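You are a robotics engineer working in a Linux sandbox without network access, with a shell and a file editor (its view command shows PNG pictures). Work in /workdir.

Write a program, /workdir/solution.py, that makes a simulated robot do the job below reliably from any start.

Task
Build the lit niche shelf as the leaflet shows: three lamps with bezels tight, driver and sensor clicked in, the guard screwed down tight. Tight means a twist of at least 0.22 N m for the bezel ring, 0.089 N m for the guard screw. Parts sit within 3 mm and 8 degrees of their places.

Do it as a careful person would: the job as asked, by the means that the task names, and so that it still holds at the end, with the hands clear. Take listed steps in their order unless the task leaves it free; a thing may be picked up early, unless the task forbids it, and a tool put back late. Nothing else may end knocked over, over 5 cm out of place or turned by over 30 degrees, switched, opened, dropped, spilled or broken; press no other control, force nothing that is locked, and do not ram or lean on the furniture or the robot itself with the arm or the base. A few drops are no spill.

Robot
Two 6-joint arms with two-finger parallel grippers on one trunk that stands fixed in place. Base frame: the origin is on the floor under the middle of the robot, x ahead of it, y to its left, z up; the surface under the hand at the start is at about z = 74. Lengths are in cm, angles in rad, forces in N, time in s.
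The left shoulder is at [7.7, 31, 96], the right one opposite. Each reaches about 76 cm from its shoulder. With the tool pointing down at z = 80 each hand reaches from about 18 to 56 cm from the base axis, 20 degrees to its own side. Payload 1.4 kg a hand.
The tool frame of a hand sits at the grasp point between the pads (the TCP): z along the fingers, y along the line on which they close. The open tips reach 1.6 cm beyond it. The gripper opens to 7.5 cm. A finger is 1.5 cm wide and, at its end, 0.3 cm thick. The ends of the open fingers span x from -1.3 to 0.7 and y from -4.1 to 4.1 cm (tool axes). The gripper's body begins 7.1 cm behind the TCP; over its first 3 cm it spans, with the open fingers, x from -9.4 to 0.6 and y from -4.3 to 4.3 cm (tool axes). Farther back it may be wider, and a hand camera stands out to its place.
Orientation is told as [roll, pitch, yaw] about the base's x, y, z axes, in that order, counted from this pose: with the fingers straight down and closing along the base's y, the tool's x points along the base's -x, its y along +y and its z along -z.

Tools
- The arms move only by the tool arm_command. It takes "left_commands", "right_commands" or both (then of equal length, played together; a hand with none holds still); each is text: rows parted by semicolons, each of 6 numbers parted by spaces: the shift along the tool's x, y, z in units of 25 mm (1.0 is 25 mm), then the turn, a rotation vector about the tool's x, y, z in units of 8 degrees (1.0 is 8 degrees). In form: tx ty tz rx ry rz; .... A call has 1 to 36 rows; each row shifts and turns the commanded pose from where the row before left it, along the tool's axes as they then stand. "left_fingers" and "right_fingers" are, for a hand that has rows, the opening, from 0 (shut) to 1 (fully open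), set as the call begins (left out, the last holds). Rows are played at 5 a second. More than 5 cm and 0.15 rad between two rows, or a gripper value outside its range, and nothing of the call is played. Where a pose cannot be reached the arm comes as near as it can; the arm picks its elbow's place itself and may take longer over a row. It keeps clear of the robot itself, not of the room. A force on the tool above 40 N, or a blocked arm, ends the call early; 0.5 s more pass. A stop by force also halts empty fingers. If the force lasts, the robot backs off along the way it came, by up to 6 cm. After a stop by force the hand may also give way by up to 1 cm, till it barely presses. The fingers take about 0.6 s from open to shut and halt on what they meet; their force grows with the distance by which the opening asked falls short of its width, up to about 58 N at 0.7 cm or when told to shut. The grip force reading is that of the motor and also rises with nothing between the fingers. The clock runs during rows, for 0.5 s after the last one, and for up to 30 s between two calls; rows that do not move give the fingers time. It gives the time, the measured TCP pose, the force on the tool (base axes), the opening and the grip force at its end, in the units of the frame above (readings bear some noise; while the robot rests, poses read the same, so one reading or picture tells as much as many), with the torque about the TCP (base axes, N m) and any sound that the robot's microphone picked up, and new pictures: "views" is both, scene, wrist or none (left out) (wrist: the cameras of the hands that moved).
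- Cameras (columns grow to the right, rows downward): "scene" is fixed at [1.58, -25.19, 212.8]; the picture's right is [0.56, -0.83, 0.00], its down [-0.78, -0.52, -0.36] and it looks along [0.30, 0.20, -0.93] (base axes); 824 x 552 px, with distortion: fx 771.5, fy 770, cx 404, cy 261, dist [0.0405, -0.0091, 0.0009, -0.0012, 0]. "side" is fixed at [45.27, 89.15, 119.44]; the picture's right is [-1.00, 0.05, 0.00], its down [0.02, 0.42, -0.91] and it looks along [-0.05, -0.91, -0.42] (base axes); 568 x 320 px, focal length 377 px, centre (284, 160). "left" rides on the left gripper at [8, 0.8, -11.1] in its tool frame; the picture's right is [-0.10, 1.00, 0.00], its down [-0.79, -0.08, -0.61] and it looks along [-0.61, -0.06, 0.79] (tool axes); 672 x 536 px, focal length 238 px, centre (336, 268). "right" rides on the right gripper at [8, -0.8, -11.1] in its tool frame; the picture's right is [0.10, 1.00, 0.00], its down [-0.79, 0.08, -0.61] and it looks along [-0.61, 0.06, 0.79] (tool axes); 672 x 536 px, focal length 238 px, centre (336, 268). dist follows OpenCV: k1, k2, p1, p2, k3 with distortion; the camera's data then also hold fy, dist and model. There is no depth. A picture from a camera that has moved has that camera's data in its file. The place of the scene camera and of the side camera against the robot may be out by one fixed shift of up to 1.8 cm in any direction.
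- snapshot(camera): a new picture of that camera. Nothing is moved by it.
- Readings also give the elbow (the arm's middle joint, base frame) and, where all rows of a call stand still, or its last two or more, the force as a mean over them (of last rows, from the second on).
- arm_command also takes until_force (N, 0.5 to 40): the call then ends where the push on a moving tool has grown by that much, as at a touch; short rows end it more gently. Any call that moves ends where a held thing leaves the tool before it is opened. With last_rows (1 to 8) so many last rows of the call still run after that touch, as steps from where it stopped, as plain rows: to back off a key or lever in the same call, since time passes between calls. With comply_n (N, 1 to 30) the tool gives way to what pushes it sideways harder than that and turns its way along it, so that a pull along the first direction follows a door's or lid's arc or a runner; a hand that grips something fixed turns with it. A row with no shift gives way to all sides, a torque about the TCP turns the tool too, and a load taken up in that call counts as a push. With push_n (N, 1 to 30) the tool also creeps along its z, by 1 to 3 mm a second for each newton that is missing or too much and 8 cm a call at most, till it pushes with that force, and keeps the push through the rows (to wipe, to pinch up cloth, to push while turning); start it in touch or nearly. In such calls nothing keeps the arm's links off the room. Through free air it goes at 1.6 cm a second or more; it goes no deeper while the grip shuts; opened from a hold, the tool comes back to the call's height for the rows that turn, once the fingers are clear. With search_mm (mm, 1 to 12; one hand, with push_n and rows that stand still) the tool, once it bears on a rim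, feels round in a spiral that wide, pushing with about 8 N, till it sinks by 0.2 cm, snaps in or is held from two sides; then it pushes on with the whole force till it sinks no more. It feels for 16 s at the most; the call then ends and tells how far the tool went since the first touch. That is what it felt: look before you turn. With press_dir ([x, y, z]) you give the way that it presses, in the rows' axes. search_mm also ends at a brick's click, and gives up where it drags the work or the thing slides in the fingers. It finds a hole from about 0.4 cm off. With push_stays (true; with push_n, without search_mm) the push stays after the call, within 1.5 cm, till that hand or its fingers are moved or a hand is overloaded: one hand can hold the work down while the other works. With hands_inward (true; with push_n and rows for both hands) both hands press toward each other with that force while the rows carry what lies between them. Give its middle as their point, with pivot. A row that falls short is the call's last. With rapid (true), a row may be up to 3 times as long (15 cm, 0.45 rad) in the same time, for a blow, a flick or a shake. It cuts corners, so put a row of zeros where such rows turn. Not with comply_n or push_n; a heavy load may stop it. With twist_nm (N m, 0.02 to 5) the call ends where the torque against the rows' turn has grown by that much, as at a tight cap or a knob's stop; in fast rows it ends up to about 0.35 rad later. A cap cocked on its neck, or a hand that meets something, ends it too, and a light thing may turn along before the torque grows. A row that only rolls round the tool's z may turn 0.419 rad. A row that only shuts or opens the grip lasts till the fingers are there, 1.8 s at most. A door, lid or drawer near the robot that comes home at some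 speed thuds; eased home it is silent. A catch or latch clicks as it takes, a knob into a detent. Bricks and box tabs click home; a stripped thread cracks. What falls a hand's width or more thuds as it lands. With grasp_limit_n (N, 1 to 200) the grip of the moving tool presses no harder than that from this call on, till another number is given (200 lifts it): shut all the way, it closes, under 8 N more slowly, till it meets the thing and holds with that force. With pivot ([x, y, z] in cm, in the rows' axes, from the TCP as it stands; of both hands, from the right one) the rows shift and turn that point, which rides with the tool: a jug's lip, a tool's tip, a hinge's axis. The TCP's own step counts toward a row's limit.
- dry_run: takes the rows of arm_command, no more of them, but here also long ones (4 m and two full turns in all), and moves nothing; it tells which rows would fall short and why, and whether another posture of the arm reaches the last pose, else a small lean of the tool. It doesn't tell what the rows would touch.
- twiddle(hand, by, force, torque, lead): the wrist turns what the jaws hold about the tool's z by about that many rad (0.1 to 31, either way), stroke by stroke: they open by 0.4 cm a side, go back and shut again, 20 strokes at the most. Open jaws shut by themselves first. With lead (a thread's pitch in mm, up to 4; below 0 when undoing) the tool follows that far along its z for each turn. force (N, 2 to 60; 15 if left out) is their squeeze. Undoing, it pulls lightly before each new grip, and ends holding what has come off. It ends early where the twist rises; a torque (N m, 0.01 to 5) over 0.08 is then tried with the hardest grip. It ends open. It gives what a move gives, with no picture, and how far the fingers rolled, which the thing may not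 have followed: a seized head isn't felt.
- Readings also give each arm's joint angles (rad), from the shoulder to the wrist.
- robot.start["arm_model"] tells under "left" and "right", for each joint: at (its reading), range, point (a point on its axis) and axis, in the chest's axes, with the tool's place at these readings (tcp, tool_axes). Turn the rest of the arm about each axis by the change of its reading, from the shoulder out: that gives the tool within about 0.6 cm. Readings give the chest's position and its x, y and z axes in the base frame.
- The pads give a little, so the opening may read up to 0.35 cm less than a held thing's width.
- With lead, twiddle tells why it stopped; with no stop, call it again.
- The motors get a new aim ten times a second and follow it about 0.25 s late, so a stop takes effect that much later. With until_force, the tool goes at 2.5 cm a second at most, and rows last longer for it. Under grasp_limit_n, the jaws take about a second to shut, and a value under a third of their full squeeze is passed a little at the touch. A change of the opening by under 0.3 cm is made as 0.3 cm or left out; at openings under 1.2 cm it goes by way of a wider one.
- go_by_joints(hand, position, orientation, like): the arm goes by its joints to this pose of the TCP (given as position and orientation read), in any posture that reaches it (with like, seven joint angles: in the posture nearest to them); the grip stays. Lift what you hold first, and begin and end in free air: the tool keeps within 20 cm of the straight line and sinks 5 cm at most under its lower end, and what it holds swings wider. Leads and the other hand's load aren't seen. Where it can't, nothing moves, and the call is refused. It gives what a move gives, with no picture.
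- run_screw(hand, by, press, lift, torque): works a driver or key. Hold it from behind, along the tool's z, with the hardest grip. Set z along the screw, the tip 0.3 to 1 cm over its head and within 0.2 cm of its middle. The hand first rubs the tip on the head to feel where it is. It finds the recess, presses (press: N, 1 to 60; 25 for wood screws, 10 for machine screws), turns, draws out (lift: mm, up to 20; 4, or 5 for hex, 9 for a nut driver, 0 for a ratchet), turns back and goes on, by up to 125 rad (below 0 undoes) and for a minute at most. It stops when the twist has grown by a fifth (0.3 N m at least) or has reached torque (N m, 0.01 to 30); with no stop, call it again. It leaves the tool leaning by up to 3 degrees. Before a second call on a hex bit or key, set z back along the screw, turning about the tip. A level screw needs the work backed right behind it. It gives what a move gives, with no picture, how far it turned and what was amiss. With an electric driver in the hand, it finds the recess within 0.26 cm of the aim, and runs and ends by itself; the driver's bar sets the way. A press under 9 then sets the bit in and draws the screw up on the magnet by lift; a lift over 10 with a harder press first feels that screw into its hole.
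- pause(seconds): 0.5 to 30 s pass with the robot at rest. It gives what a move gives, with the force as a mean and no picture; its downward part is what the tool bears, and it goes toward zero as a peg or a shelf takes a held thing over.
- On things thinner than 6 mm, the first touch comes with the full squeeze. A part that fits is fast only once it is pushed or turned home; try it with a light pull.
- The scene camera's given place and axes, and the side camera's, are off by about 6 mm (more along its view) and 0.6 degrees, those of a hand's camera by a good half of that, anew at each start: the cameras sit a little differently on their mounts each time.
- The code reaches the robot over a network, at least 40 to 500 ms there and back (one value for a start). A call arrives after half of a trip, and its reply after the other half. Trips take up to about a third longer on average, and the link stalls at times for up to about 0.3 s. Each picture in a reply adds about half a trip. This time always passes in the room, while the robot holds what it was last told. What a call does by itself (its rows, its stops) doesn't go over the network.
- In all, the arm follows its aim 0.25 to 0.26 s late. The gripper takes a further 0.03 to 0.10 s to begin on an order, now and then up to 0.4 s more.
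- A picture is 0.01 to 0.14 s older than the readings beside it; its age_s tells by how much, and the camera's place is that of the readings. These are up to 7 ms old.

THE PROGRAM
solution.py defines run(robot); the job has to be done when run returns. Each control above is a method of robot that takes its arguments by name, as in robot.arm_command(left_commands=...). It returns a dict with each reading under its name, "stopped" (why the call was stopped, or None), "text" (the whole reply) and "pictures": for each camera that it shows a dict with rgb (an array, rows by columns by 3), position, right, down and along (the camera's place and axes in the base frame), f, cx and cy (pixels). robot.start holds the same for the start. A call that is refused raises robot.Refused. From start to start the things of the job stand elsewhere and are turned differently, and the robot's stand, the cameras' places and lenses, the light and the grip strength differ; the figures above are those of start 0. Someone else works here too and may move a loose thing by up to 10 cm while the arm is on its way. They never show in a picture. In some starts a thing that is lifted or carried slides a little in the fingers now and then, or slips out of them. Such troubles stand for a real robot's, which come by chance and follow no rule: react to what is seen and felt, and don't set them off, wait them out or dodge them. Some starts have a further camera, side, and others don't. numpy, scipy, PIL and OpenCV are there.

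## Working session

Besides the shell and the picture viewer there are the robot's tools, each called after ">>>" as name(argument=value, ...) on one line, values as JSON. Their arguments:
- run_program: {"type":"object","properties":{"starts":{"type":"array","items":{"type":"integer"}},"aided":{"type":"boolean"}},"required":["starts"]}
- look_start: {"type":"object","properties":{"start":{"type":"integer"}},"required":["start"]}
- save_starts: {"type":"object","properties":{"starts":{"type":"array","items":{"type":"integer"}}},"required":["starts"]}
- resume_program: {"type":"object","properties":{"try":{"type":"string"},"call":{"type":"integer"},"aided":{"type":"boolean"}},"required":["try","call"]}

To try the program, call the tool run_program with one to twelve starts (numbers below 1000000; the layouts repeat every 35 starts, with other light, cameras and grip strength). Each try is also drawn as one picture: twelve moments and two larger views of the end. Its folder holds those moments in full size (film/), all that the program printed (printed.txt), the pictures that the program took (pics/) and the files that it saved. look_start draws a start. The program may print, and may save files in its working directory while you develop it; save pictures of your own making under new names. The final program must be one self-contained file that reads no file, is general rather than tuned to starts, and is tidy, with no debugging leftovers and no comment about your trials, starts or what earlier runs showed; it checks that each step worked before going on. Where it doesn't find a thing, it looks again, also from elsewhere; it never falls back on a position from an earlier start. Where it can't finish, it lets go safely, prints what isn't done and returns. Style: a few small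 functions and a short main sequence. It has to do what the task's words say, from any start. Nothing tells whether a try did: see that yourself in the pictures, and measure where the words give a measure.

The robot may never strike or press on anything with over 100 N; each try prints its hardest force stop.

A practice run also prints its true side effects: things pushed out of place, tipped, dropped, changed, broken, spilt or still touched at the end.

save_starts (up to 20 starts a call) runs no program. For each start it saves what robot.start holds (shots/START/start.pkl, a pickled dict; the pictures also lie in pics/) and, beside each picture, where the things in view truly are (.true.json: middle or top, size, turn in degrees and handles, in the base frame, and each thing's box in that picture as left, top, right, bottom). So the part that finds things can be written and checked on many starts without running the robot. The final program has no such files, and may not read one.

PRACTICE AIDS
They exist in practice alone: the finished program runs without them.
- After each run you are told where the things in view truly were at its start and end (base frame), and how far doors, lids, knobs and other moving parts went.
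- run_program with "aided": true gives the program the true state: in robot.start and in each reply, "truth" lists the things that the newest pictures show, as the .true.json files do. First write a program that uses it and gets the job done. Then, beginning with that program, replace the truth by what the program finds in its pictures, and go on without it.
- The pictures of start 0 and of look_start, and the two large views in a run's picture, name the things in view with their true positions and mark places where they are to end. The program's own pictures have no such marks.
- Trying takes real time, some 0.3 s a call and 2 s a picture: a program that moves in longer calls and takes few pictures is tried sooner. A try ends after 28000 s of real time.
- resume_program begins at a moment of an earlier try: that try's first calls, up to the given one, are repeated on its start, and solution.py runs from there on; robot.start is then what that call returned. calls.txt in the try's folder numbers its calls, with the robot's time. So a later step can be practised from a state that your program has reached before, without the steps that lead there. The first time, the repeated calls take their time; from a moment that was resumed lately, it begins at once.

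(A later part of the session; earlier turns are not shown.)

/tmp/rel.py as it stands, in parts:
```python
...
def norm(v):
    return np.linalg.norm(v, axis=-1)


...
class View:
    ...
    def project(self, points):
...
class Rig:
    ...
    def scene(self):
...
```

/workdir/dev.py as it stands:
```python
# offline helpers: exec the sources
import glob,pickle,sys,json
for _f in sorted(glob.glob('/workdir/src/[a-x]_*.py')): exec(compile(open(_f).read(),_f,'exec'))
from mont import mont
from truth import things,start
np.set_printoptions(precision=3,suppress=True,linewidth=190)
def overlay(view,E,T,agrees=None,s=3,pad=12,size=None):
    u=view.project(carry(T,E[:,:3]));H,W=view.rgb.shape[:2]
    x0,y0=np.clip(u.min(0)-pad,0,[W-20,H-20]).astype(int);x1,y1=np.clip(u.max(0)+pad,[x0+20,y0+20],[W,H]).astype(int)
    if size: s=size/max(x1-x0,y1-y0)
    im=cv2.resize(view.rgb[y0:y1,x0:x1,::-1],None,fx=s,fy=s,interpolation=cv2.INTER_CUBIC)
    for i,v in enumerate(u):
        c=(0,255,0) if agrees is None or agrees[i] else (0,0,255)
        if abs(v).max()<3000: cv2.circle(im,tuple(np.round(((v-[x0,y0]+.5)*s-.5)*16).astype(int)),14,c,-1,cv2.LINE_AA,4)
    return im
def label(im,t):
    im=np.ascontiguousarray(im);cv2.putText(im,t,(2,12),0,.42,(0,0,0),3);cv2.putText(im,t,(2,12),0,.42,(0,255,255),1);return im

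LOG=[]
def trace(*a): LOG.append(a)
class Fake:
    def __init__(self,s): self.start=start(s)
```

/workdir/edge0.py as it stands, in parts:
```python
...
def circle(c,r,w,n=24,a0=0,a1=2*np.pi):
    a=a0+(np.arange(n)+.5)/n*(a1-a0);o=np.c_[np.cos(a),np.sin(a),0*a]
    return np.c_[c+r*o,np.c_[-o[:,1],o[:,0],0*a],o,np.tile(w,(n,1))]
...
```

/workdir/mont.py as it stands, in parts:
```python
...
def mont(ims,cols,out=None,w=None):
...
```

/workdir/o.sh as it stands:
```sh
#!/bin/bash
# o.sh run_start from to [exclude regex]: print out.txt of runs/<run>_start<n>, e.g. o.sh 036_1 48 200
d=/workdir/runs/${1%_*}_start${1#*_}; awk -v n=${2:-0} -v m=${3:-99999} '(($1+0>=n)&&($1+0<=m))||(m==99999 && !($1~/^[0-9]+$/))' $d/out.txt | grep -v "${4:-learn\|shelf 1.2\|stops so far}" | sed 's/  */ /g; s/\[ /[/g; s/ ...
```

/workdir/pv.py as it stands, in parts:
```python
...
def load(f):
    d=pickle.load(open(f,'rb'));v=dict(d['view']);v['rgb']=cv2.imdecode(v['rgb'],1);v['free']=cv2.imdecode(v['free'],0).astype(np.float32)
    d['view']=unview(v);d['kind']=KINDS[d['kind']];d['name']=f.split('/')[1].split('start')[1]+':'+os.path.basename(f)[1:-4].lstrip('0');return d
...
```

```bash
cd /workdir && cat src/c_models.py; cat pv.py sv.py t118.py
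```

```text
# ---------------------------------------------------------------- shapes of the gripper and the shelf

CAMERA = {"left": pose_of([8.04, 0.785, -11.13, -0.496, -0.548, 1.601]),
          "right": pose_of([8.04, -0.785, -11.13, -0.533, -0.484, 1.415])}
FINGER_INSIDE = np.array([[0.45, 0.02, 1.55], [-0.55, 0.02, 1.51], [-0.87, 0.02, 1.27], [-1.11, 0.02, 0.92],
                          [-1.61, 0.03, 0.33], [-2.13, 0.04, -0.24], [-2.9, 0.09, -1.08], [-3.66, 0.15, -1.89],
                          [-4.43, 0.2, -2.74]])
FINGER_OUTSIDE = np.array([[0.52, 0.3, 1.34], [0.52, 0.43, 0.69], [0.53, 0.55, 0.0], [0.55, 0.69, -0.81],
                           [0.55, 0.83, -1.39], [0.58, 1.04, -1.93], [0.59, 1.43, -2.86], [0.58, 1.93, -4.04],
                           [0.55, 2.24, -4.71], [0.47, 2.5, -5.41]])
FINGER_ROOT = np.array([[0.5, 2.6, -7.0], [0.5, 0.3, -7.0], [-7.0, 0.3, -5.5]])


def on_finger(points, width, sign):
    return (np.asarray(points) + width / 2 * Y) * [1, sign, 1]


def hand_points(width):
    """Points on the fingers, the gripper's body and its camera."""
    sides = ((1.55, -0.55, 0.3), (1.0, -1.05, 0.4), (0.2, -1.7, 0.55), (-1.1, -2.9, 0.8), (-2.0, -3.7, 1.1),
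             (-2.8, -4.4, 1.4), (-4.1, -5.7, 2.0), (-5.5, -7, 2.5))
    finger = [p for z, x, y in sides for p in ([0.53, y, z], [x, 0.25, z], [0.53, 0, z])]
    finger += [[x, y, -5.3] for x in (-9.4, -8.2) for y in (0, 1.3, 2.6)]
    body = [[x, y, -7.1] for x in (-9.4, -4.4, 0.6) for y in (-4.3, 0, 4.3)]
    camera = [[x, y, z] for x, z in ((10.8, -12.1), (9.1, -10.2), (6.6, -10.2)) for y in (-2.2, 0, 2.2)]
    return np.vstack([on_finger(finger, width, 1), on_finger(finger, width, -1), body, camera])


def fingertips():
    """Points close together on the ends of the shut fingers."""
    outlines = [np.r_[on_finger(FINGER_INSIDE[:7] + 0.25 * Y, 0, sign)[::-1], on_finger(FINGER_OUTSIDE[:6], 0, sign)] for sign in (-1, 1)]
    return np.vstack([np.linspace(a, b, 5) for outline in outlines for a, b in zip(outline, outline[1:])])


def finger_edges(width):
    rows = []
    for sign in (-1, 1):
        for outline, across in ((FINGER_INSIDE, -Y), (FINGER_OUTSIDE, Y)):
            p = on_finger(outline, width, sign)
            rows += [line(a, b, sign * across, LIGHTER, 0.2) for a, b in zip(p, p[1:])]
        rows.append(line(*on_finger([[0.51, 0.05, 1.55], [0.51, 0.25, 1.55]], width, sign), X + Z, LIGHTER, 0.07))
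    return np.vstack(rows)


LAMPS = [np.array([x, -4.2, 0]) for x in (-9.6, 0, 9.6)]
KEY = np.array([0, 3.7, 0])
POCKET = np.array([-3.2, 4.8, 0])
SCREW_HOLES = [POCKET + 7.3 * s * X for s in (-1, 1)]
SENSOR_HOLE = np.array([10.8, 4.8, 0])
SHELF_TOP = TABLE + 2.8
# The white channels on the shelf, the housings' lugs and the holes in the guard's tabs: middle and half sides.
SHELF_MARKS = ([((0.6, 1.5, 0), 10.4, 0.2), ((0, 2.3, 0), 0.2, 0.8), ((10.8, 2.8, 0), 0.2, 1.3)]
               + [(c + 5 * Y, 0.2, 0.8) for c in LAMPS] + [(c + [0, 3.5, 0.2], 0.65, 0.75) for c in LAMPS]
               + [(c + 0.1 * Z, 0.27, 0.27) for c in SCREW_HOLES])


def shelf_edges():
    rows = [arc(c, 2.635, LIGHTER) for c in LAMPS] + [arc(c + KEY, 0.315, LIGHTER, 8) for c in LAMPS]
    rows += [arc(c, 0.21, LIGHTER, 8) for c in SCREW_HOLES] + [arc(SENSOR_HOLE, 0.81, LIGHTER, 16)]
    rows += [rectangle(POCKET, 5.535, 1.84, LIGHTER), rectangle([0, 0, 0], 15, 8.5, BLUER - 0.7 * X, 1.0, 0.5)]
    for s in (-1, 1):
        h = 0.155 * s
        rows += [line([a, 1.5 + h, 0], [b, 1.5 + h, 0], s * Y, -BLUER) for a, b in ((-9.2, -0.5), (0.5, 9.1))]
        rows += [line([x + h, a, 0], [x + h, b, 0], s * X, -BLUER, 0.3) for x, a, b in
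                 ((-9.6, 0.1, 1.2), (0, 0.1, 1.2), (0, 1.8, 2.8), (9.6, 0.1, 1.2), (10.8, 1.8, 3.7))]
    return np.vstack(rows)


SHELF_EDGES = shelf_edges()


# ---------------------------------------------------------------- shapes of the parts; each has its top at z = 0

def housing_edges(eye):
    tab = [line([0.6 * s, 3.0, -1], [0.6 * s, 4.1, -1], s * X, -PALER, 0.14) for s in (-1, 1)]
    tab.append(line([-0.45, 4.2, -1], [0.45, 4.2, -1], Y, -PALER, 0.14))
    flange = arc([0, 0, -1], 2.88, -PALER, 48, PI / 2 + 0.25, 2.5 * PI - 0.25)
    return np.vstack([arc([0, 0, 0], 2.115, LIGHTER, 44), unhidden(np.vstack([flange] + tab), eye, move(), 0, 2.6)])


def module_edges(eye):
    if eye[2] < 0.25 * norm(eye):
        return drum(eye, 2.09, 0, -1.7, -BLUER, 80)
    marks = [rectangle([1.412 * s, 0, 0.01], 0.3, 0.11, LIGHTER, 0.12, 0.05) for s in (-1, 1)]
    return np.vstack([arc([0, 0, 0], 2.092, -PALER, 44), arc([0, 0, 0.03], 0.875, BLUER, 24)] + marks)


def diffuser_edges(eye):
    return arc([0, 0, 0], 2.41, -PALER, 64)


def bezel_edges(eye):
    facing = np.arctan2(eye[1], eye[0])
    return np.vstack([drum(eye, 2.815, 0, -2.28, LIGHTER, 60), arc([0, 0, 0], 2.03, -LIGHTER, 16, facing - 1, facing + 1)])


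def sensor_edges(eye):
    if eye[2] > 0:
        return np.vstack([arc([0, 0, -0.06], 1.07, -PALER, 28), arc([0, 0, 0.02], 0.375, -BLUER + X, 20)])
    flange = unhidden(arc([0, 0, -1.0], 1.05, -PALER, 28), eye, move(z=-1.0), 0, 0.85, 1.2)
    return np.r_[flange, arc([0, 0, -2.2], 0.76, -LIGHTER, 24)]


def driver_edges(eye):
    outline = rectangle([0, 0, 0], 5.49, 1.81, -PALER)
    wall = ((eye - outline[:, :3]) * outline[:, 6:9]).sum(1)
    outline[wall > 1.8, 9:] -= LIGHTER
    outline[(wall > 0) & (wall <= 1.8), 2] = -3.2   # of a side that shows as a narrow strip, the lower edge stands out
    return np.vstack([outline, rectangle([3.785, 0, 0], 0.8, 0.4, BLUER, 0.15, 0.08)])


def guard_edges(eye):
    top = rectangle([0, 0, 0], 5.85, 2.12, -PALER)
    top = top[abs(top[:, 1]) > 1.1]
    wall = ((eye - top[:, :3]) * top[:, 6:9]).sum(1) > 2
    foot = placed(move(z=-1.3), top[wall])
    top[wall, 9:], foot[:, 9:] = -LIGHTER, LIGHTER
    rows = [top, foot]
    for s in (-1, 1):
        rows += [line([x + 0.12 * s, -1.1, 0], [x + 0.12 * s, 1.1, 0], s * X, LIGHTER, 0.7) for x in span(4, 0.8)]
        rows += [line([x - 0.05, 1.3 * s, 0], [x + 0.05, 1.3 * s, 0], s * Y, LIGHTER) for x in span(4, 0.8)]
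        tab = [line([6.1 * s, y, -1.15], [8.1 * s, y, -1.15], y / 0.95 * Y, -PALER, 0.3) for y in (-0.95, 0.95)]
        tab.append(line([8.2 * s, -0.8, -1.15], [8.2 * s, 0.8, -1.15], s * X, -PALER, 0.25))
        rows.append(unhidden(np.vstack(tab), eye, move(), (5.85, 2.15), 0.1))
    return np.vstack(rows)


def head_edges(eye):
    return arc([0, 0, -0.14], 0.39, -LIGHTER, 24)


# Colours as lightness and blueness over the table's wood, then how far each may be off.
BLACK, METAL, GREY = (-1.0, 0.33, 0.45, 0.17), (0.0, 0.31, 0.45, 0.12), (-0.25, 0.37, 0.25, 0.12)
WHITE, CREAM, YELLOW = (0.36, 0.3, 0.22, 0.12), (0.36, 0.15, 0.16, 0.07), (0.2, -0.85, 0.3, 0.6)
SENSOR_TOP, PALE = (0.3, 0.4, 0.35, 0.3), (0.15, 0.27, 0.45, 0.13)
TABLE_WOOD, SHADED, ORANGE = (-0.05, 0.0, 0.22, 0.12), (-0.4, 0.02, 0.6, 0.17), (-0.15, -0.22, 0.4, 0.14)


@dataclass(eq=False)
class Kind:
    """A kind of part. Seen from above it is a rectangle of half sides `half`, grown by `radius`."""
    name: str
    radius: float
    height: float
    looks: list             # colours, each with the distances from the rectangle between which it shows
    edges: object
    width: float            # between the pads
    depth: float            # how far the fingers reach down its sides
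    seats: list = ()        # where its top belongs on the shelf
    entry: float = 0.0      # how far over its seat it meets the rim of its hole
    short: float = 0.0      # how far over its seat it stays till it is pressed or turned home
    ways: int = 0           # in how many turns it fits; 0 for all
    half: tuple = (0, 0)
    handles: tuple = ((0, 0),)
    weight: float = 0.0
    leans: float = 0.0      # how far it may lean where it lies
    lying: float = 0.0      # its tilt when it lies on its side, if it is apt to
    profile: tuple = ()     # radius and depth of rings round it, unless it is as wide all the way down

    def outline(self):
        a = np.arange(16) * PI / 8 + 0.01
        out = np.c_[np.cos(a), np.sin(a)]
        rings = self.profile or ((self.radius, 0), (self.radius, self.height))
        return np.vstack([np.c_[r * out + np.sign(out) * self.half, 0 * a - depth] for r, depth in rings])

    def resting(self, R, point):
        """The pose in which it rests on a point when it is turned like this."""
        middle = carry(R, -self.height / 2 * Z)
        return move(*point - np.r_[middle[:2], carry(R, self.outline())[:, 2].min()]) @ R

    def on_side(self, n, tilt=None):
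        return [turn(a * Z) @ turn((self.lying if tilt is None else tilt) * Y) for a in np.arange(n) * 2 * PI / n]


def over(points, height):
    return [move(*point + height * Z) for point in points]


SHELF = Kind("shelf", 0.5, 2.8, [(ORANGE, 0, 0.3)], lambda eye: SHELF_EDGES, 4.68, 1.0,
             ways=1, half=(14.5, 8), handles=((0.1, 0.7),), weight=8.0)
HOUSING = Kind("lamp housing", 2.9, 2.6, [(BLACK, 0, 1.4), (METAL, 2.2, 2.6)], housing_edges, 4.86, 0.5,
               over(LAMPS, 1.2), 1.4, ways=1, leans=0.35)
MODULE = Kind("light module", 2.1, 2.4, [(YELLOW, 0, 0.6), (WHITE, 1.2, 1.8)], module_edges, 4.1, 0.75,
              over(LAMPS, 2.1), 1.5, ways=2, leans=0.8)
DIFFUSER = Kind("diffuser", 2.45, 1.2, [(CREAM, 0, 2.2)], diffuser_edges, 4.76, 0.8, over(LAMPS, 2.4), 0.9,
                leans=0.3)
BEZEL = Kind("bezel ring", 2.85, 2.3, [(BLACK, 2.0, 2.7), (SHADED, 3.6, 4.2)], bezel_edges, 5.62, 1.2,
             over(LAMPS, 2.7), 2.0, 0.45, leans=0.3)
SENSOR = Kind("touch sensor", 1.1, 2.2, [(SENSOR_TOP, 0, 0.9), (SHADED, 1.6, 2.1), (SHADED, 1.6, 2.1)], sensor_edges,
              2.1, 0.55, over([SENSOR_HOLE], 1.0), 1.2, 0.25, leans=0.3, lying=1.45,
              profile=((1.1, 0), (1.1, 1.0), (0.76, 2.2)))
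DRIVER = Kind("plug-in driver", 0.3, 3.2, [(WHITE, 0, 0.2)], driver_edges, 3.55, 0.8, over([POCKET], 1.0), 2.2, 0.25,
              ways=1, half=(5.2, 1.5), handles=((2.0, 0), (0, 0)), leans=0.4)
GUARD = Kind("driver guard", 0.3, 1.3, [(GREY, 0, 0.2)], guard_edges, 4.25, 0.95, over([POCKET], 1.3), 1.0,
             ways=2, half=(5.55, 1.85), handles=((0, 0), (3, 0), (-3, 0)), leans=0.3)
SCREW = Kind("guard screw", 0.4, 1.75, [], head_edges, 0.8, 0.33, over(SCREW_HOLES, 0.67), 1.25, 1.0, lying=1.39,
             profile=((0.2, 0), (0.4, 0.14), (0.4, 0.52), (0.2, 0.52), (0.2, 1.6), (0.1, 1.75)))
PARTS = [HOUSING, MODULE, DIFFUSER, BEZEL, SENSOR, DRIVER, GUARD, SCREW]


@dataclass(eq=False)
class Part:
    kind: Kind
    pose: np.ndarray
    sightings: list = field(default_factory=list)   # lines of sight through its top, as pairs of points
    turned: float = 0.0                             # how far it has been screwed in
    fast: bool = False                              # whether it has clicked in or is tight

    @property
    def middle(self):
        return carry(self.pose, -self.kind.height / 2 * Z)

    @property
    def lies(self):
        return abs(self.pose[2, 2]) < 0.6

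    @property
    def upset(self):
        """Whether it is a module that has fallen on its rim or its face."""
        return self.kind is MODULE and self.pose[2, 2] < 0.4

    @property
    def depth(self):
        """How far the fingers reach down its sides."""
        return self.kind.depth + self.upset * (0.5 + 1.4 * self.lies)

    def distance(self, points):
        """How far these points lie outside it, seen from above."""
        centre = move(*self.middle) @ turn(yaw_of(self.pose) * Z)
        return np.maximum(gap(centre, self.kind.half, points) - self.kind.radius, 0)
# pv.py runprefix pattern[,pattern] cols size [half-window px] : crops round the part of the kept pictures
from data import *
import os
KINDS['shelf']=SHELF
def load(f):
    d=pickle.load(open(f,'rb'));v=dict(d['view']);v['rgb']=cv2.imdecode(v['rgb'],1);v['free']=cv2.imdecode(v['free'],0).astype(np.float32)
    d['view']=unview(v);d['kind']=KINDS[d['kind']];d['name']=f.split('/')[1].split('start')[1]+':'+os.path.basename(f)[1:-4].lstrip('0');return d
def files(run,pats): return sorted(f for p in pats.split(',') for f in glob.glob(f'runs/{run}/p*{p}*.pkl'))
def crop(d,size,half,T=None,dots=True):
    v=d['view'];T=d['pose'] if T is None else T;u=v.project(carry(T,-d['kind'].height/3*Z)).astype(int);u=np.clip(u,0,[671,535])
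    c=np.pad(v.rgb,((half,half),(half,half),(0,0)))[u[1]:u[1]+2*half,u[0]:u[0]+2*half,::-1];k=size/2/half
    im=cv2.resize(c,None,fx=k,fy=k,interpolation=cv2.INTER_CUBIC);px=lambda P:((v.project(carry(T,P))-u+half+.5)*k*16-8).astype(np.int32)
    if dots and d['kind'] is SCREW:
        for pts in np.split(SCREW.outline(),2): cv2.polylines(im,[cv2.convexHull(px(pts))],True,(0,255,0),1,cv2.LINE_AA,4)
    elif dots:
        for p in px(d['kind'].edges(carry(inv(T),v.eye))[:,:3]): cv2.circle(im,tuple(map(int,p)),12,(0,255,0),-1,cv2.LINE_AA,4)
    return label(im,d['name'])
def true_of(d,kind=None,near=None):
    kind=kind or d['kind'];near=d['pose'][:3,3] if near is None else near
    ts=[t for t in d['truth'] or [] if t['name'].endswith(kind.name)]
    return min(ts,key=lambda t:norm(np.array(t['centre'])-near)) if ts else None
if __name__=='__main__':
    a=sys.argv;mont([crop(load(f),int(a[4]),int(a[5]) if len(a)>5 else 70,dots=len(a)<7) for f in files(a[1],a[2])],int(a[3]),'v/a.png')
# sv.py run call,call.. : whole kept pictures with shelf edges
from pv import *
ims=[]
for spec in sys.argv[1:]:
    run,calls=spec.split(':');r,s=run.split('_')
    for c in calls.split(','):
        d=load(glob.glob(f'runs/{r}_start{s}/p{int(c):04d}_*')[0]);v=d['view']
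        im=v.rgb[...,::-1].copy();im[v.free==0]//=2
        for u in v.project(carry(d['shelf'],SHELF_EDGES[:,:3])):
            if abs(u).max()<2000: cv2.circle(im,tuple(u.round().astype(int).tolist()),1,(0,255,0),-1)
        ims.append(label(cv2.resize(im[:460],None,fx=.75,fy=.75,interpolation=cv2.INTER_AREA),d['name']))
mont(ims,3,'v/a.png')
# t118.py run calls x y [half]: crops round a base-frame point in kept pictures
from pv import *
a=sys.argv; ims=[]
for spec in a[1:]:
    run,calls,pt=spec.split(':'); r,s=run.split('_'); P=np.array(pt.split(','),float)
    for c in calls.split(','):
        d=load(glob.glob(f'runs/{r}_start{s}/p{int(c):04d}_*')[0]); v=d['view']; T=d['pose']; d['pose']=move(*P)
        half=70; u=np.clip(v.project(P).astype(int),0,[671,535]); im=crop(dict(d,pose=move(*P+0.58*Z)),280,half,dots=False)
        k=2.0
        for pts in np.split(SCREW.outline(),2): cv2.polylines(im,[cv2.convexHull(((v.project(carry(T,pts))-u+half+.5)*k*16-8).astype(np.int32))],True,(0,255,0),1,cv2.LINE_AA,4)
        ims.append(label(im,'\n'*0+' '*22+'d%.0f'%norm(v.eye-P)))
mont(ims,4,'v/a.png')
```

```bash
cd /workdir && ls runs/049_start76/pics | grep scene | tail -20; ./o.sh 049_76 0 99999 'learn\|shelf 1.2\|stops so far\|rehearse\|off seat\|stroke\|  end\|back\|hop' 150 | grep -i 'screw\|##' | tail -70
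```

```text
406_scene.json
406_scene.png
433_scene.json
433_scene.png
459_scene.json
459_scene.png
584_scene.json
584_scene.png
711_scene.json
711_scene.png
838_scene.json
838_scene.png
887_scene.json
887_scene.png
935_scene.json
935_scene.png
960_scene.json
960_scene.png
998_scene.json
998_scene.png
1545 examine guard screw right [31. -57. 73.6] 0.15 [-2.9 1.6 1.1] tilt 180.0
1549 examine guard screw left [39. 19.8 76.4] 0.24 [0.6 -3. 0.7] tilt 80.0
1553 examine guard screw right [37.5 -24.5 74.5] 0.24 [-0.3 -0.4 1.1] tilt 80.0
1555 examine guard screw right [47. -6.3 73.6] 0.21 [-3.3 1.1 0.5] tilt 80.0
1557 examine guard screw right [37.5 -17.2 74.5] 0.18 [-0.1 -0.4 0.7] tilt 80.0
1561 examine guard screw left [37.3 36.1 74.5] 0.13 [-0.6 -0.3 1.3] tilt 0.0
1565 examine guard screw right [63.1 -19.2 74.5] 0.27 [-0.9 2.6 1.8] tilt 180.0
1567 examine guard screw right [65.3 -29.8 74.5] 0.2 [-2.7 -1.6 0.7] tilt 80.0
1571 examine guard screw left [43.6 52.6 74.5] 0.25 [0.4 0. 1.] tilt 80.0
1573 examine guard screw left [33.7 15.1 76.4] 0.14 [2.8 3.3 1.3] tilt 180.0
1575 examine guard screw left [37. 16.3 76.4] 0.03 [1.5 -2.3 1.3] tilt 180.0
1575 plan guard screw [51. 50.8 75.9] tilt 80.0 left direct inf best 8.6 take 0.4 hand tilt 4.0 (array([47.3, 30.2, 75.4]), np.float64(80.0))
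1577 track guard screw 0.21 [-0. -0.4 0.2] tilt 80.0
1577 TROUBLE the guard screw is not where it was
1588 examine guard screw right [31. -57.2 73.6] 0.1 [-2.3 2.8 1.2] tilt 180.0
1592 examine guard screw left [38.7 0.6 76.4] 0.08 [1.7 2. 0.7] tilt 80.0
1594 examine guard screw left [38.7 10.3 76.4] 0.2 [-0.3 -1.9 0.7] tilt 80.0
1596 examine guard screw left [39. 19.8 76.4] 0.23 [0.7 -2.8 0.7] tilt 80.0
1600 examine guard screw right [37.5 -24.5 74.5] 0.23 [0. -0.4 0.8] tilt 80.0
1602 examine guard screw right [65.3 -29.8 74.5] 0.15 [-2.5 -1.3 0.7] tilt 80.0
1604 examine guard screw right [37.5 -16.9 74.5] 0.17 [-0.1 -1. 0.6] tilt 80.0
1606 examine guard screw right [47. -6.3 73.6] 0.19 [-2.9 1. 0.8] tilt 80.0
1610 examine guard screw left [37.3 36.1 74.5] 0.18 [-0.3 -0.5 1.3] tilt 0.0
1614 settle guard screw [4.6 0.6 4.6 8.] [43.7 52. 76.7]
1614 settle guard screw [17.2 55. 282.4 16.3] [44. 52.9 75.3]
1614 examine guard screw left [43.6 52.3 74.5] 0.31 [0.3 0.6 -0.1] tilt 0.0
1616 examine guard screw left [36.5 43.7 74.5] 0.12 [0.4 -2.4 1.1] tilt 180.0
1622 examine guard screw right [63.1 -19.2 74.5] 0.09 [2.3 0.5 1.3] tilt 80.0
1626 examine guard screw left [37. 16.3 76.4] 0.08 [2.9 1.8 1.2] tilt 0.0
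1628 examine guard screw left [51.1 50. 75.8] 0.22 [0.5 -0.7 -0.9] tilt 80.0
1653 examine guard screw left [48.4 30.9 73.6] 0.19 [2.4 0.7 1.6] tilt 80.0
1657 examine guard screw right [72.6 -56.6 73.6] 0.09 [2.2 -0.8 0.7] tilt 80.0
1661 examine guard screw right [64.1 -17.4 74.5] 0.11 [1.1 -0.7 1.3] tilt 80.0
1667 settle guard screw [4.6 0.6 4.6 8.] [52.4 34.2 75.4]
1667 settle guard screw [580.2 383. 142.3 115.3] [50.7 31.6 78.4]
1667 examine guard screw left [52.8 29.7 74.5] 0.31 [-2. 1. 3.7] tilt 80.0
1669 examine guard screw left [35.7 50. 74.5] 0.15 [2.1 -2.7 0.7] tilt 80.0
1671 examine guard screw left [40.4 34.7 74.5] 0.14 [-3.4 1.1 1.] tilt 0.0
1677 examine guard screw right [63.7 -19.9 74.5] 0.08 [1.5 1.2 1.3] tilt 80.0
1679 examine guard screw right [85.2 -15.4 73.6] 0.15 [1.2 -3.1 0.6] tilt 80.0
1683 examine guard screw left [48.3 19. 73.6] 0.15 [0.5 -2. 0.7] tilt 80.0
1687 examine guard screw right [64.8 -29.6 74.5] 0.15 [-1.9 -1.5 0.9] tilt 80.0
1693 examine guard screw left [86.4 25.7 73.6] 0.16 [0.5 -1.2 0.8] tilt 80.0
1695 examine guard screw left [48.4 18.1 73.6] 0.17 [0.5 -3.5 0.6] tilt 80.0
1697 examine guard screw left [48.7 14.8 73.6] 0.15 [0.2 0.9 0.7] tilt 80.0
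1703 examine guard screw right [30.9 -57. 73.6] 0.12 [-2.4 2.4 1.2] tilt 180.0
1707 examine guard screw left [48.4 13.5 73.6] 0.11 [0.7 2.8 0.7] tilt 80.0
1709 examine guard screw left [48.4 15.9 73.6] 0.26 [3.4 1.3 1.1] tilt 80.0
1713 examine guard screw right [37.3 -25.3 74.5] 0.23 [0.2 0. 1.3] tilt 180.0
1715 examine guard screw right [66. -30.3 74.5] 0.13 [-3.1 -0.9 0.7] tilt 80.0
1717 examine guard screw right [37.8 -23.8 74.5] 0.2 [-0.1 -1.1 0.7] tilt 80.0
1719 examine guard screw right [76.2 -56.6 73.6] 0.09 [-1.1 0.1 0.7] tilt 80.0
1721 examine guard screw right [37.8 -16.4 74.5] 0.17 [-0.1 -1.4 0.7] tilt 80.0
1725 examine guard screw left [37.3 36.3 74.5] 0.18 [-0.3 -0.7 1.3] tilt 0.0
1728 examine guard screw left [45.3 4.9 76.4] 0.25 [1.8 2.3 0.7] tilt 80.0
1731 examine guard screw left [36.7 43.7 74.5] 0.12 [0.3 -2. 0.7] tilt 80.0
1733 examine guard screw left [63.6 28. 73.6] 0.12 [2.8 -0.1 0.8] tilt 80.0
1737 examine guard screw right [34.2 -57. 73.6] 0.17 [2.9 0.4 0.7] tilt 80.0
1739 examine guard screw right [37.3 -17.7 74.5] 0.17 [0.2 -0.1 0.6] tilt 80.0
1743 settle guard screw [0.6 4.6 4.6 8.] [67.1 -58.4 74.5]
1743 settle guard screw [303.1 412. 789. 243.8] [71.2 -58.2 73.]
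1743 examine guard screw right [69.2 -56.6 73.6] 0.42 [1.2 -1.8 -0.8] tilt 80.0
1747 examine guard screw right [63.9 -18.5 74.5] 0.06 [1.6 -0. 1.3] tilt 80.0
1749 examine guard screw right [62.4 -5. 73.6] 0.12 [-3.1 -0.7 0.6] tilt 80.0
1753 examine guard screw left [38.5 0.6 76.4] 0.05 [-0.7 -2.4 1.3] tilt 0.0
1757 examine guard screw left [45.3 17.2 76.4] 0.09 [2.9 -1.1 -2.1] tilt 80.0
1760 examine guard screw left [46.1 21. 76.4] 0.21 [1.7 0.8 0.7] tilt 80.0
 try: _persist(rig, step, *a); say('##', name, 'OK', round(now(rig) - t))
 score, part = (examine_screw if kind is SCREW else examine_part)(rig, arm, guess, place)
 File "solution.py", line 1646, in examine_screw
```

```bash
cd /workdir && rm -f v/a.png; python3 - <<'E'
import cv2,glob,os,numpy as np
fs=sorted(glob.glob('runs/049_start76/pics/*scene.png'),key=lambda f:int(os.path.basename(f).split('_')[0]))
print([os.path.basename(f).split('_')[0] for f in fs])
a=cv2.imread(fs[0]); b=cv2.imread(fs[-1])
cv2.imwrite('v/a.png',np.vstack([cv2.resize(a,None,fx=1.5,fy=1.5,interpolation=cv2.INTER_CUBIC),cv2.resize(b,None,fx=1.5,fy=1.5,interpolation=cv2.INTER_CUBIC)]))
E
./o.sh 049_76 0 99999 'learn\|shelf 1.2\|stops so far\|rehearse\|off seat\|stroke\|  end\|back\|hop' 150 | grep -i 'screw\|##' | head -40
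```

```text
['000', '003', '026', '070', '103', '134', '162', '196', '227', '228', '251', '281', '350', '351', '379', '406', '433', '459', '584', '711', '838', '887', '935', '960', '998', '1041', '1241', '1242', '1289', '1479', '1541', '1542', '1596', '1597', '1647', '1648', '1695']
 17 ## calibrate OK 43
 49 ## move_shelf OK 94
 77 ## housing0 OK 67
 104 ## housing1 OK 69
 129 ## housing2 OK 62
 160 ## module0 OK 75
 240 ## module1 OK 175
 333 ## module2 OK 230
 359 ## diffuser0 OK 56
 385 ## diffuser1 OK 57
 410 ## diffuser2 OK 53
 435 ## ring0 OK 54
 532 ## fix-ring OK 172
 556 ## ring1 OK 53
 656 ## fix-ring OK 174
 683 ## ring2 OK 66
 781 ## fix-ring OK 172
 817 ## sensor0 OK 89
 829 ## fix-sensor OK 25
 861 ## driver0 OK 83
 876 ## fix-driver OK 32
 901 ## guard0 OK 57
 901 ===== screw0 at 1957 16:52:53 cpu 122
 906 examine guard screw left [39. 10.3 76.4] 0.2 [-0.2 0.7 0.7] tilt 80.0
 912 settle guard screw [4.6 0.6 4.6 8.] [56. -32.6 75.4]
 912 settle guard screw [21.5 1. 117.6 8.] [56.1 -32.5 75.3]
 912 examine guard screw right [56.2 -32.6 74.5] 0.47 [-0.2 -0.8 0.6] tilt 80.0
 912 plan guard screw [56.1 -32.5 75.3] tilt 80.0 right direct 5.9 best 5.9 take 4.0 hand tilt 44.0 None
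 914 track guard screw 0.6 [0.1 0.1 -0.3] tilt 80.0
 914 settle guard screw [4.6 0.6 4.6 8.] [56. -32. 75.4]
 916 track guard screw 0.54 [-0. 0. 0.] tilt 80.0
 916 settle guard screw [4.6 0.6 4.8 4.] [56. -32. 75.4]
 939 track guard screw 0.67 [0. 0. 0.] tilt 0.0
 939 check guard screw [0. 0.4 0.] 0.005867825465344367 [0. -0. -0.]
 939 ## screw0 OK 92
 939 ===== screw1 at 2049 16:54:28 cpu 127
 944 examine guard screw right [31. -57. 73.6] 0.19 [-2.9 1.5 0.7] tilt 80.0
 948 examine guard screw left [38.7 0.6 76.4] 0.1 [2.5 3. 0.7] tilt 80.0
 950 examine guard screw left [39. 19.8 76.4] 0.24 [0.7 -3. 0.7] tilt 80.0
 954 examine guard screw right [37.5 -24.8 74.5] 0.24 [-0.2 -0.1 0.7] tilt 80.0
```

View /workdir/v/a.png

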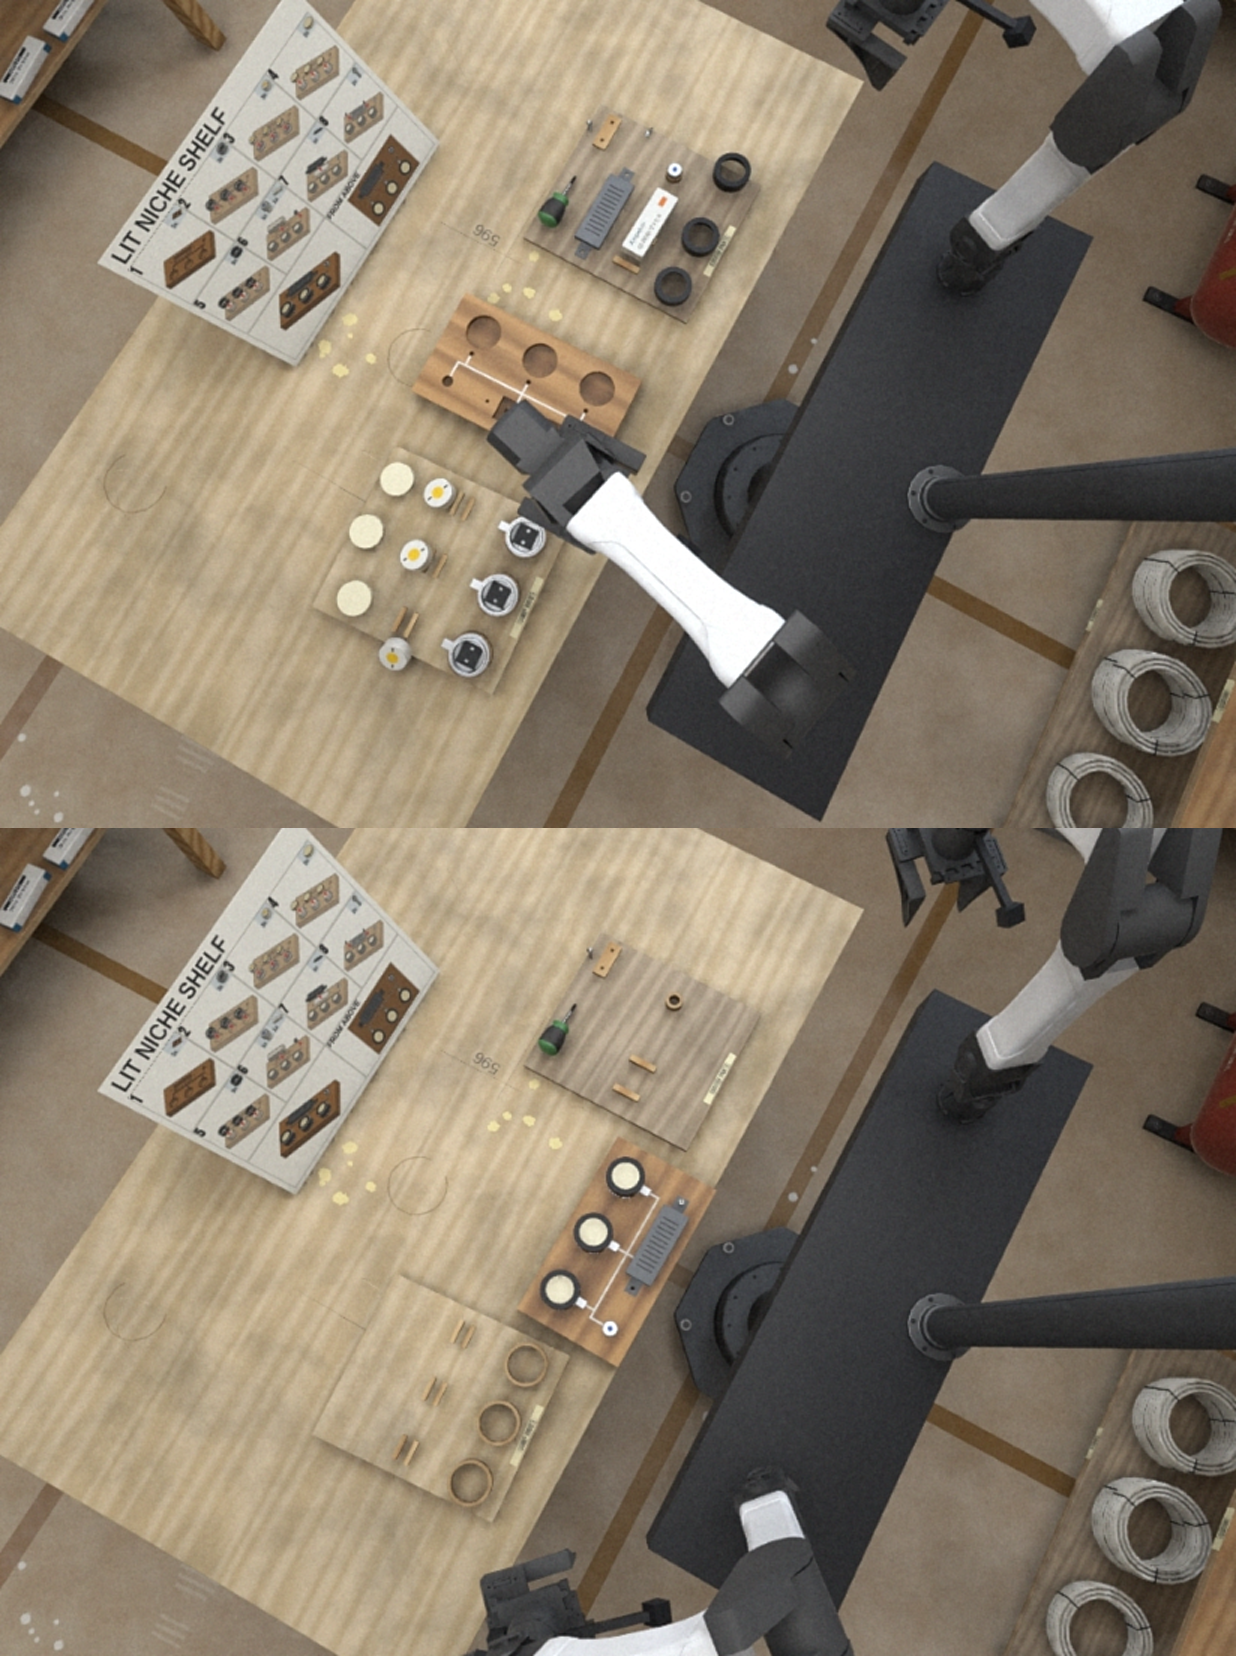

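```bash
cd /workdir && cat src/e_scene.py | sed -n 1,150p; ./o.sh 049_76 939 1250 'learn\|shelf 1.2\|stops so far\|rehearse\|off seat\|stroke\|  end\|back\|hop\|settle' 110 | grep 'right\|TROU' | head -40
```

```text
# ---------------------------------------------------------------- the table as the scene camera shows it

CELL = 0.25
GRID = np.stack(np.meshgrid(np.arange(8, 86, CELL), np.arange(-68, 68, CELL), indexing="ij"), -1)
FROM_SHOULDER = norm(abs(GRID) - [6, 30])
TRAY, TRAY_TOP, TRAYS_APART = (14.65, 12.85), TABLE + 0.9, 63
# The wooden holders on the left and the right tray: middle of the top, half sides, radius.
SENSOR_CUP, SCREW_BLOCK = (-1.5, -8.1, 1.2), (11.4, -9.2, 0.5)
HOLDERS = ([((-9.2, y, 1.5), (0, 0), 3.1) for y in (-9, 0, 9)] + [((1.3, y, 0.9), (1.2, 1.7), 0) for y in (-9, 0, 9)],
           [((-1.8, y, 0.9), (2.2, 0.4), 0) for y in (3.3, 8.7)]
           + [(SENSOR_CUP, (0, 0), 1.3), (SCREW_BLOCK, (1.15, 2.9), 0)])


def level(z, points=GRID):
    return np.concatenate([points, np.full(points.shape[:-1] + (1,), z)], -1)


def cells(points):
    """Column and row of the grid for these points."""
    return (points[..., 1::-1] - GRID[0, 0, ::-1]) / CELL


def disc(radius):
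    return cv2.getStructuringElement(cv2.MORPH_ELLIPSE, (2 * round(radius / CELL) + 1,) * 2)


def tone(rgb, wood):
    """Lightness, blueness and greenness over those of the table's wood."""
    r, g, b = np.moveaxis(np.log((rgb + 8) / (wood + 8)), -1, 0)
    return np.stack([g, b - r, g - (r + b) / 2], -1).astype(np.float32)


def likeness(tones, colour):
    return np.exp(-(((tones[..., :2] - colour[:2]) / colour[2:]) ** 2).sum(-1)).astype(np.float32)


def peaks(scores, apart, least, most):
    """Row and column of the highest places that lie this many cells apart, best first."""
    scores, found = scores.copy(), []
    while len(found) < most and scores.max() > least:
        found.append(np.unravel_index(np.argmax(scores), scores.shape))
        cv2.circle(scores, (int(found[-1][1]), int(found[-1][0])), int(apart), 0, -1)
    return found


def on_level(view, point, z):
    """Where the line of sight through this point meets a height."""
    return view.eye + (point - view.eye) * (z - view.eye[2]) / (point[2] - view.eye[2])


def tray_scores(lightness, shown, yaw):
    """How well a tray with this turn fits each cell, by the step or the thin shadow along its edges."""
    spin = cv2.getRotationMatrix2D(cells(np.array([45.0, 0])).tolist(), -np.degrees(yaw), 1)
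    turned, shown = (cv2.warpAffine(image, spin, image.shape[::-1]) for image in (lightness, shown))
    n, m, score = round(TRAY[0] / CELL), round(TRAY[1] / CELL), 0
    for axis, along, off in ((0, (2 * m, 1), n), (1, (1, 2 * n), m)):
        for way in (-1, 1):
            inside, outside = np.roll(turned, 2 * way, axis), np.roll(turned, -2 * way, axis)
            line_like = np.clip(np.minimum(inside, outside) - turned, -0.02, 0.06)
            step_like = np.clip(outside - inside, -0.02, 0.1)
            score = score + np.roll(cv2.blur((line_like + 0.3 * step_like) * shown, along), -way * off, axis)
    return cv2.warpAffine(score, cv2.invertAffineTransform(spin), score.shape[::-1])


class Scene:
    """One picture, laid flat over the table."""
    LEVEL = 76.6

    def __init__(self, view):
        self.view = view
        pixels = view.project(level(self.LEVEL))
        rgb, self.free = sample(view.image, pixels), sample(view.free, pixels) > 0.9
        warm = self.free & (gap(move(52), (17, 55), GRID) == 0) & (abs(rgb[..., 2] / (rgb[..., 0] + 1) - 0.68) < 0.14)
        self.wood = np.median(rgb[warm & (rgb[..., 1] > np.percentile(rgb[warm, 1], 25))], 0)
        self.tones = tone(rgb, self.wood)

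    def clutter(self):
        """Where something other than wood stands."""
        odd = ((self.tones[..., 1] > 0.2) | (self.tones[..., 0] < -0.7)) & self.free
        return cv2.morphologyEx(odd.astype(np.uint8), cv2.MORPH_OPEN, disc(0.75))

    def specks(self):
        """How much each cell looks like a small bit of metal that lies alone on wood."""
        around = [(cv2.medianBlur(np.clip(100 * self.tones[..., k] + 128, 0, 255).astype(np.uint8), 13) - 128.0) / 100
                  for k in (0, 1)]
        lighter, bluer = self.tones[..., 0] - around[0], self.tones[..., 1] - np.maximum(around[1], -0.03)
        metal = cv2.GaussianBlur(np.maximum(bluer, 0) + 0.25 * abs(lighter) * (bluer > 0.02), (0, 0), 1.2)
        ring = cv2.circle(np.zeros((19, 19)), (9, 9), 6, 1, 2)
        bare = cv2.erode((self.free & (self.clutter() == 0) & (around[0] > -0.65)).astype(np.uint8), disc(1.0))
        return (metal - 3 * cv2.filter2D(metal, -1, ring / ring.sum())) * bare

    def spots(self, kind, most, where=True, looks=None):
        """Poses where the colours are those of this kind of thing, with their scores, best first."""
        if kind is SCREW:
            scores = 6 * self.specks() * where
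            return [(scores[at], move(*GRID[at], self.LEVEL)) for at in peaks(scores, 1.0 / CELL, 0.2, most)]
        size = max(kind.half) + kind.radius + 2
        local = np.stack(np.meshgrid(span(size, CELL), span(size, CELL), indexing="ij"), -1)
        yaws = np.arange(0, PI, 0.08) if any(kind.half) else [0.0]
        maps = [(likeness(self.tones, colour) * self.free, inner, outer) for colour, inner, outer in looks or kind.looks]
        scores = np.ones((len(yaws),) + self.free.shape, np.float32)
        for score, yaw in zip(scores, yaws):
            distance = gap(turn(yaw * Z), kind.half, local)
            for like, inner, outer in maps:
                zone = ((distance >= inner) & (distance <= outer)).astype(np.float32)
                seen = cv2.filter2D(self.free.astype(np.float32), -1, zone / zone.sum())
                score *= np.maximum(cv2.filter2D(like, -1, zone / zone.sum()), 0) / np.maximum(seen, 0.7)
        best = scores.max(0) ** (1 / len(maps)) * where
        return [(best[at], move(*GRID[at], self.LEVEL) @ turn(yaws[np.argmax(scores[:, at[0], at[1]])] * Z))
                for at in peaks(best, (1.5 * kind.radius + 1.2 * max(kind.half)) / CELL, 0.15, most)]

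    def search(self, edges, poses, blur, spread):
        """The best fit of a flat model near the best of these poses."""
        scores = np.concatenate([edge_scores(self.view, edges, some, blur) for some in np.array_split(poses, 20)])
        best = poses[np.argmax(scores)]
        return Fit(self.view, lambda eye: edges, best, [spread, spread, 0.01, 1e-4, 1e-4, 0.03], (3, 2, 2))

    def shelf(self, model, last=None):
        """The shelf's pose, for a model of its edges: where it was seen last, or wherever its colour shows."""
        spots = [T @ turn(a * Z) @ move(z=SHELF_TOP - self.LEVEL) for _, T in self.spots(SHELF, 1) for a in (0, PI)]
        for guesses in filter(len, ([last] * (last is not None), spots)):
            poses = [shifted(T @ turn(a * Z), span(2.4, 0.3), span(2.4, 0.3)) for T in guesses for a in span(0.16, 0.04)]
            fit = self.search(model(1000 * Z)[::2], np.concatenate(poses), 1.5, 1.0)
            trace("scene shelf", fit.share)
            if fit.share > (0.45 if guesses is spots else 0.55):
                return fit.pose
        raise Trouble("the shelf is not in sight")

    def table_edge(self):
        """A pose on the table's near edge, with x pointing over the table."""
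        poses = np.concatenate([shifted(move(25, 0, TABLE) @ turn(a * Z), span(14, 0.4), [0]) for a in span(0.075, 0.015)])
        strips = [np.c_[np.full(56, x), span(55, 2)[:56], np.zeros(56)] for x in (-2, -0.6, 0.6, 2)]
        pixels = self.view.project(np.array([carry_all(poses, strip) for strip in strips]))
        wooden = likeness(tone(sample(self.view.image, pixels), self.wood), TABLE_WOOD)
        rise = (wooden[2:].mean(0) - wooden[:2].mean(0)) * (sample(self.view.free, pixels).min(0) > 0.9)
        return poses[np.argmax(rise.sum(1))]

    def trays(self, edge, shelf):
        """The two trays, which stand left and right of the shelf behind the table's edge."""
        pixels, yaws = self.view.project(level(TRAY_TOP)), span(0.14, 0.0175)
        lightness = tone(sample(self.view.image, pixels), self.wood)[..., 0]
        shown = (sample(self.view.free, pixels) > 0.9) & (gap(shelf, SHELF.half, GRID) > 2.0)
        scores = np.array([tray_scores(lightness, cv2.erode(shown.astype(np.uint8), disc(0.5)), yaw) for yaw in yaws])
        best = scores.max(0) + (gap(edge @ move(TRAY[0] + 7), (4, 50), GRID) == 0)
        with_partner = best + np.roll(cv2.dilate(best, np.ones((round(8 / CELL),) * 2)), round(TRAYS_APART / CELL), 1)
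        left = peaks(with_partner * (GRID[..., 1] > 10), 1, 0, 1)[0]
        right = peaks(best * (gap(move(*GRID[left]) @ move(y=-TRAYS_APART), (4, 4), GRID) == 0), 1, 0, 1)[0]
        return [move(*GRID[at], TRAY_TOP) @ turn(yaws[np.argmax(scores[:, at[0], at[1]])] * Z) for at in (left, right)]
 944 examine guard screw right [31. -57. 73.6] 0.19 [-2.9 1.5 0.7] tilt 80.0
 954 examine guard screw right [37.5 -24.8 74.5] 0.24 [-0.2 -0.1 0.7] tilt 80.0
 956 examine guard screw right [37.5 -17.2 74.5] 0.16 [-0. -0.3 0.8] tilt 80.0
 964 examine guard screw right [65.3 -29.8 74.5] 0.18 [-2.6 -1.7 0.8] tilt 80.0
 968 examine guard screw right [63.1 -19. 74.5] 0.3 [-0.3 2.4 2.1] tilt 80.0
1004 examine guard screw right [63.4 -19.7 74.5] 0.15 [-1.4 3.1 1.8] tilt 180.0
1016 examine guard screw right [85. -15.5 73.6] 0.05 [2.3 1.7 1.2] tilt 80.0
1026 examine guard screw right [47.8 -5.3 73.6] 0.1 [-1.1 -0.7 0.7] tilt 80.0
1034 examine guard screw right [37.7 -23.8 74.5] 0.22 [-0.4 -1.1 0.7] tilt 80.0
1036 examine guard screw right [63.6 -18.7 74.5] 0.28 [1.3 3.7 1.2] tilt 80.0
1038 examine guard screw right [66. -30.5 74.5] 0.21 [-3.2 -0.8 0.3] tilt 80.0
1040 examine guard screw right [37.7 -16.4 74.5] 0.17 [-0.5 -1.3 0.8] tilt 80.0
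1050 examine guard screw right [69.1 -56.8 73.6] 0.1 [-0.1 -0.3 0.5] tilt 80.0
1054 examine guard screw right [33.7 -1.5 76.4] 0.69 [-0.1 1.3 1.3] tilt 0.0
1056 examine guard screw right [34.2 -57. 73.6] 0.11 [-0.9 -0.1 1.3] tilt 0.0
1066 examine guard screw right [76.1 -56.5 73.6] 0.22 [3.1 -1.5 1.6] tilt 0.0
1070 examine guard screw right [79.4 -56.5 73.6] 0.24 [-4.7 0.1 3.3] tilt 0.0
1080 examine guard screw right [37.8 -21. 74.5] 0.16 [-0.5 3.1 0.9] tilt 80.0
1092 examine guard screw right [64.8 -9.5 73.6] 0.24 [2.8 -1.4 0.6] tilt 80.0
1096 examine guard screw right [63.9 -17.7 74.5] 0.35 [0.2 1.6 2.5] tilt 80.0
1108 examine guard screw right [65.2 -28.1 74.5] 0.21 [-2.5 -3.4 0.6] tilt 80.0
1146 examine guard screw right [64.7 -29.6 74.5] 0.16 [-2.1 -1.9 0.6] tilt 80.0
1148 examine guard screw right [30.9 -57. 73.6] 0.17 [-2.8 1.5 0.7] tilt 80.0
1156 examine guard screw right [37.5 -25.3 74.5] 0.23 [-0.2 0.5 0.7] tilt 80.0
1166 examine guard screw right [37.3 -17.7 74.5] 0.18 [0.1 0.2 0.7] tilt 80.0
1174 TROUBLE the guard screw is not where it was
1193 examine guard screw right [31. -57. 73.6] 0.13 [-2.3 2.7 1.3] tilt 180.0
1203 examine guard screw right [37.5 -24.5 74.5] 0.23 [-0.2 -0.3 0.7] tilt 80.0
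1205 examine guard screw right [65.3 -29.8 74.5] 0.15 [-2.5 -1.3 1.] tilt 80.0
1207 examine guard screw right [37.5 -17.2 74.5] 0.17 [-0.1 -0.8 0.7] tilt 80.0
1217 examine guard screw right [63.1 -19. 74.5] 0.1 [2.3 0.7 1.3] tilt 80.0
```

```bash
cd /workdir && cat > t122.py <<'E'
from pv import *
d=load(glob.glob('runs/049_start76/p0964_*')[0]); v=d['view']
print(d.keys())
ims=[]
for c in (964,1038,1108,1146):
    fs=glob.glob(f'runs/049_start76/p{c:04d}_*')
    d=load(fs[0]); v=d['view']
    P=np.array([65.3,-29.8,75.]);u=v.project(P).astype(int);half=90
    im=np.pad(v.rgb,((half,half),(half,half),(0,0)))[u[1]:u[1]+2*half,u[0]:u[0]+2*half,::-1]
    im=cv2.resize(im,None,fx=2.5,fy=2.5,interpolation=cv2.INTER_CUBIC)
    cv2.circle(im,(225,225),3,(0,255,0),-1)
    ims.append(label(im,d['name']))
    print(c,v.eye,norm(v.eye-P))
mont(ims,4,'v/a.png')
E
rm -f v/a.png; python3 t122.py; head -30 data.py | cut -c1-200
```

```text
dict_keys(['view', 'hand', 'width', 'side', 'kind', 'pose', 'truth', 'shelf', 'name'])
964 [ 52.227 -34.393  86.093] 17.749843609224072
1038 [ 52.644 -34.895  86.079] 17.575342961631986
1108 [ 52.105 -33.028  85.75 ] 17.323448325823595
1146 [ 51.73  -34.137  86.595] 18.368522992059294
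from dev import *
KINDS={k.name:k for k in PARTS}
def tape0(d):
    f=open(d+'/tape.pkl','rb');out=[]
    try:
        while 1: out.append(pickle.load(f))
    except EOFError: return out
def pic(p): return dict(p,rgb=cv2.imdecode(p['rgb'],1))
def read_pose(r,side):
    M=move(*r[side+'_position']);M[:3,:3]=Rotation.from_euler('xyz',r[side+'_orientation']).as_matrix();return M@DOWN
def true_pose(t):
    k=KINDS.get(t['name']);T=move(*t['centre'][:2],t['foot_top_z'][1])@turn(np.radians(t['yaw'])*Z)
    return T@move(y=-.65) if k is HOUSING else T
def unview(d):
    v=View.__new__(View);v.__dict__=dict(d)
    v.image=cv2.GaussianBlur(v.rgb.astype(np.float32),(0,0),.6);return v
class Played:
    """offline robot that serves a tape"""
    Refused=KeyError
    def __init__(self,run):
        self.tape=tape0(glob.glob('runs/'+run)[0]);self.n=0;self.start=self.serve('start')
    def serve(self,name):
        was,a,r=self.tape[self.n];assert was==name,(was,name,self.n);self.n+=1
        return dict(r,pictures={c:pic(p) for c,p in r.get('pictures',{}).items()})
    def __getattr__(self,name): return lambda **a:self.serve(name)
```

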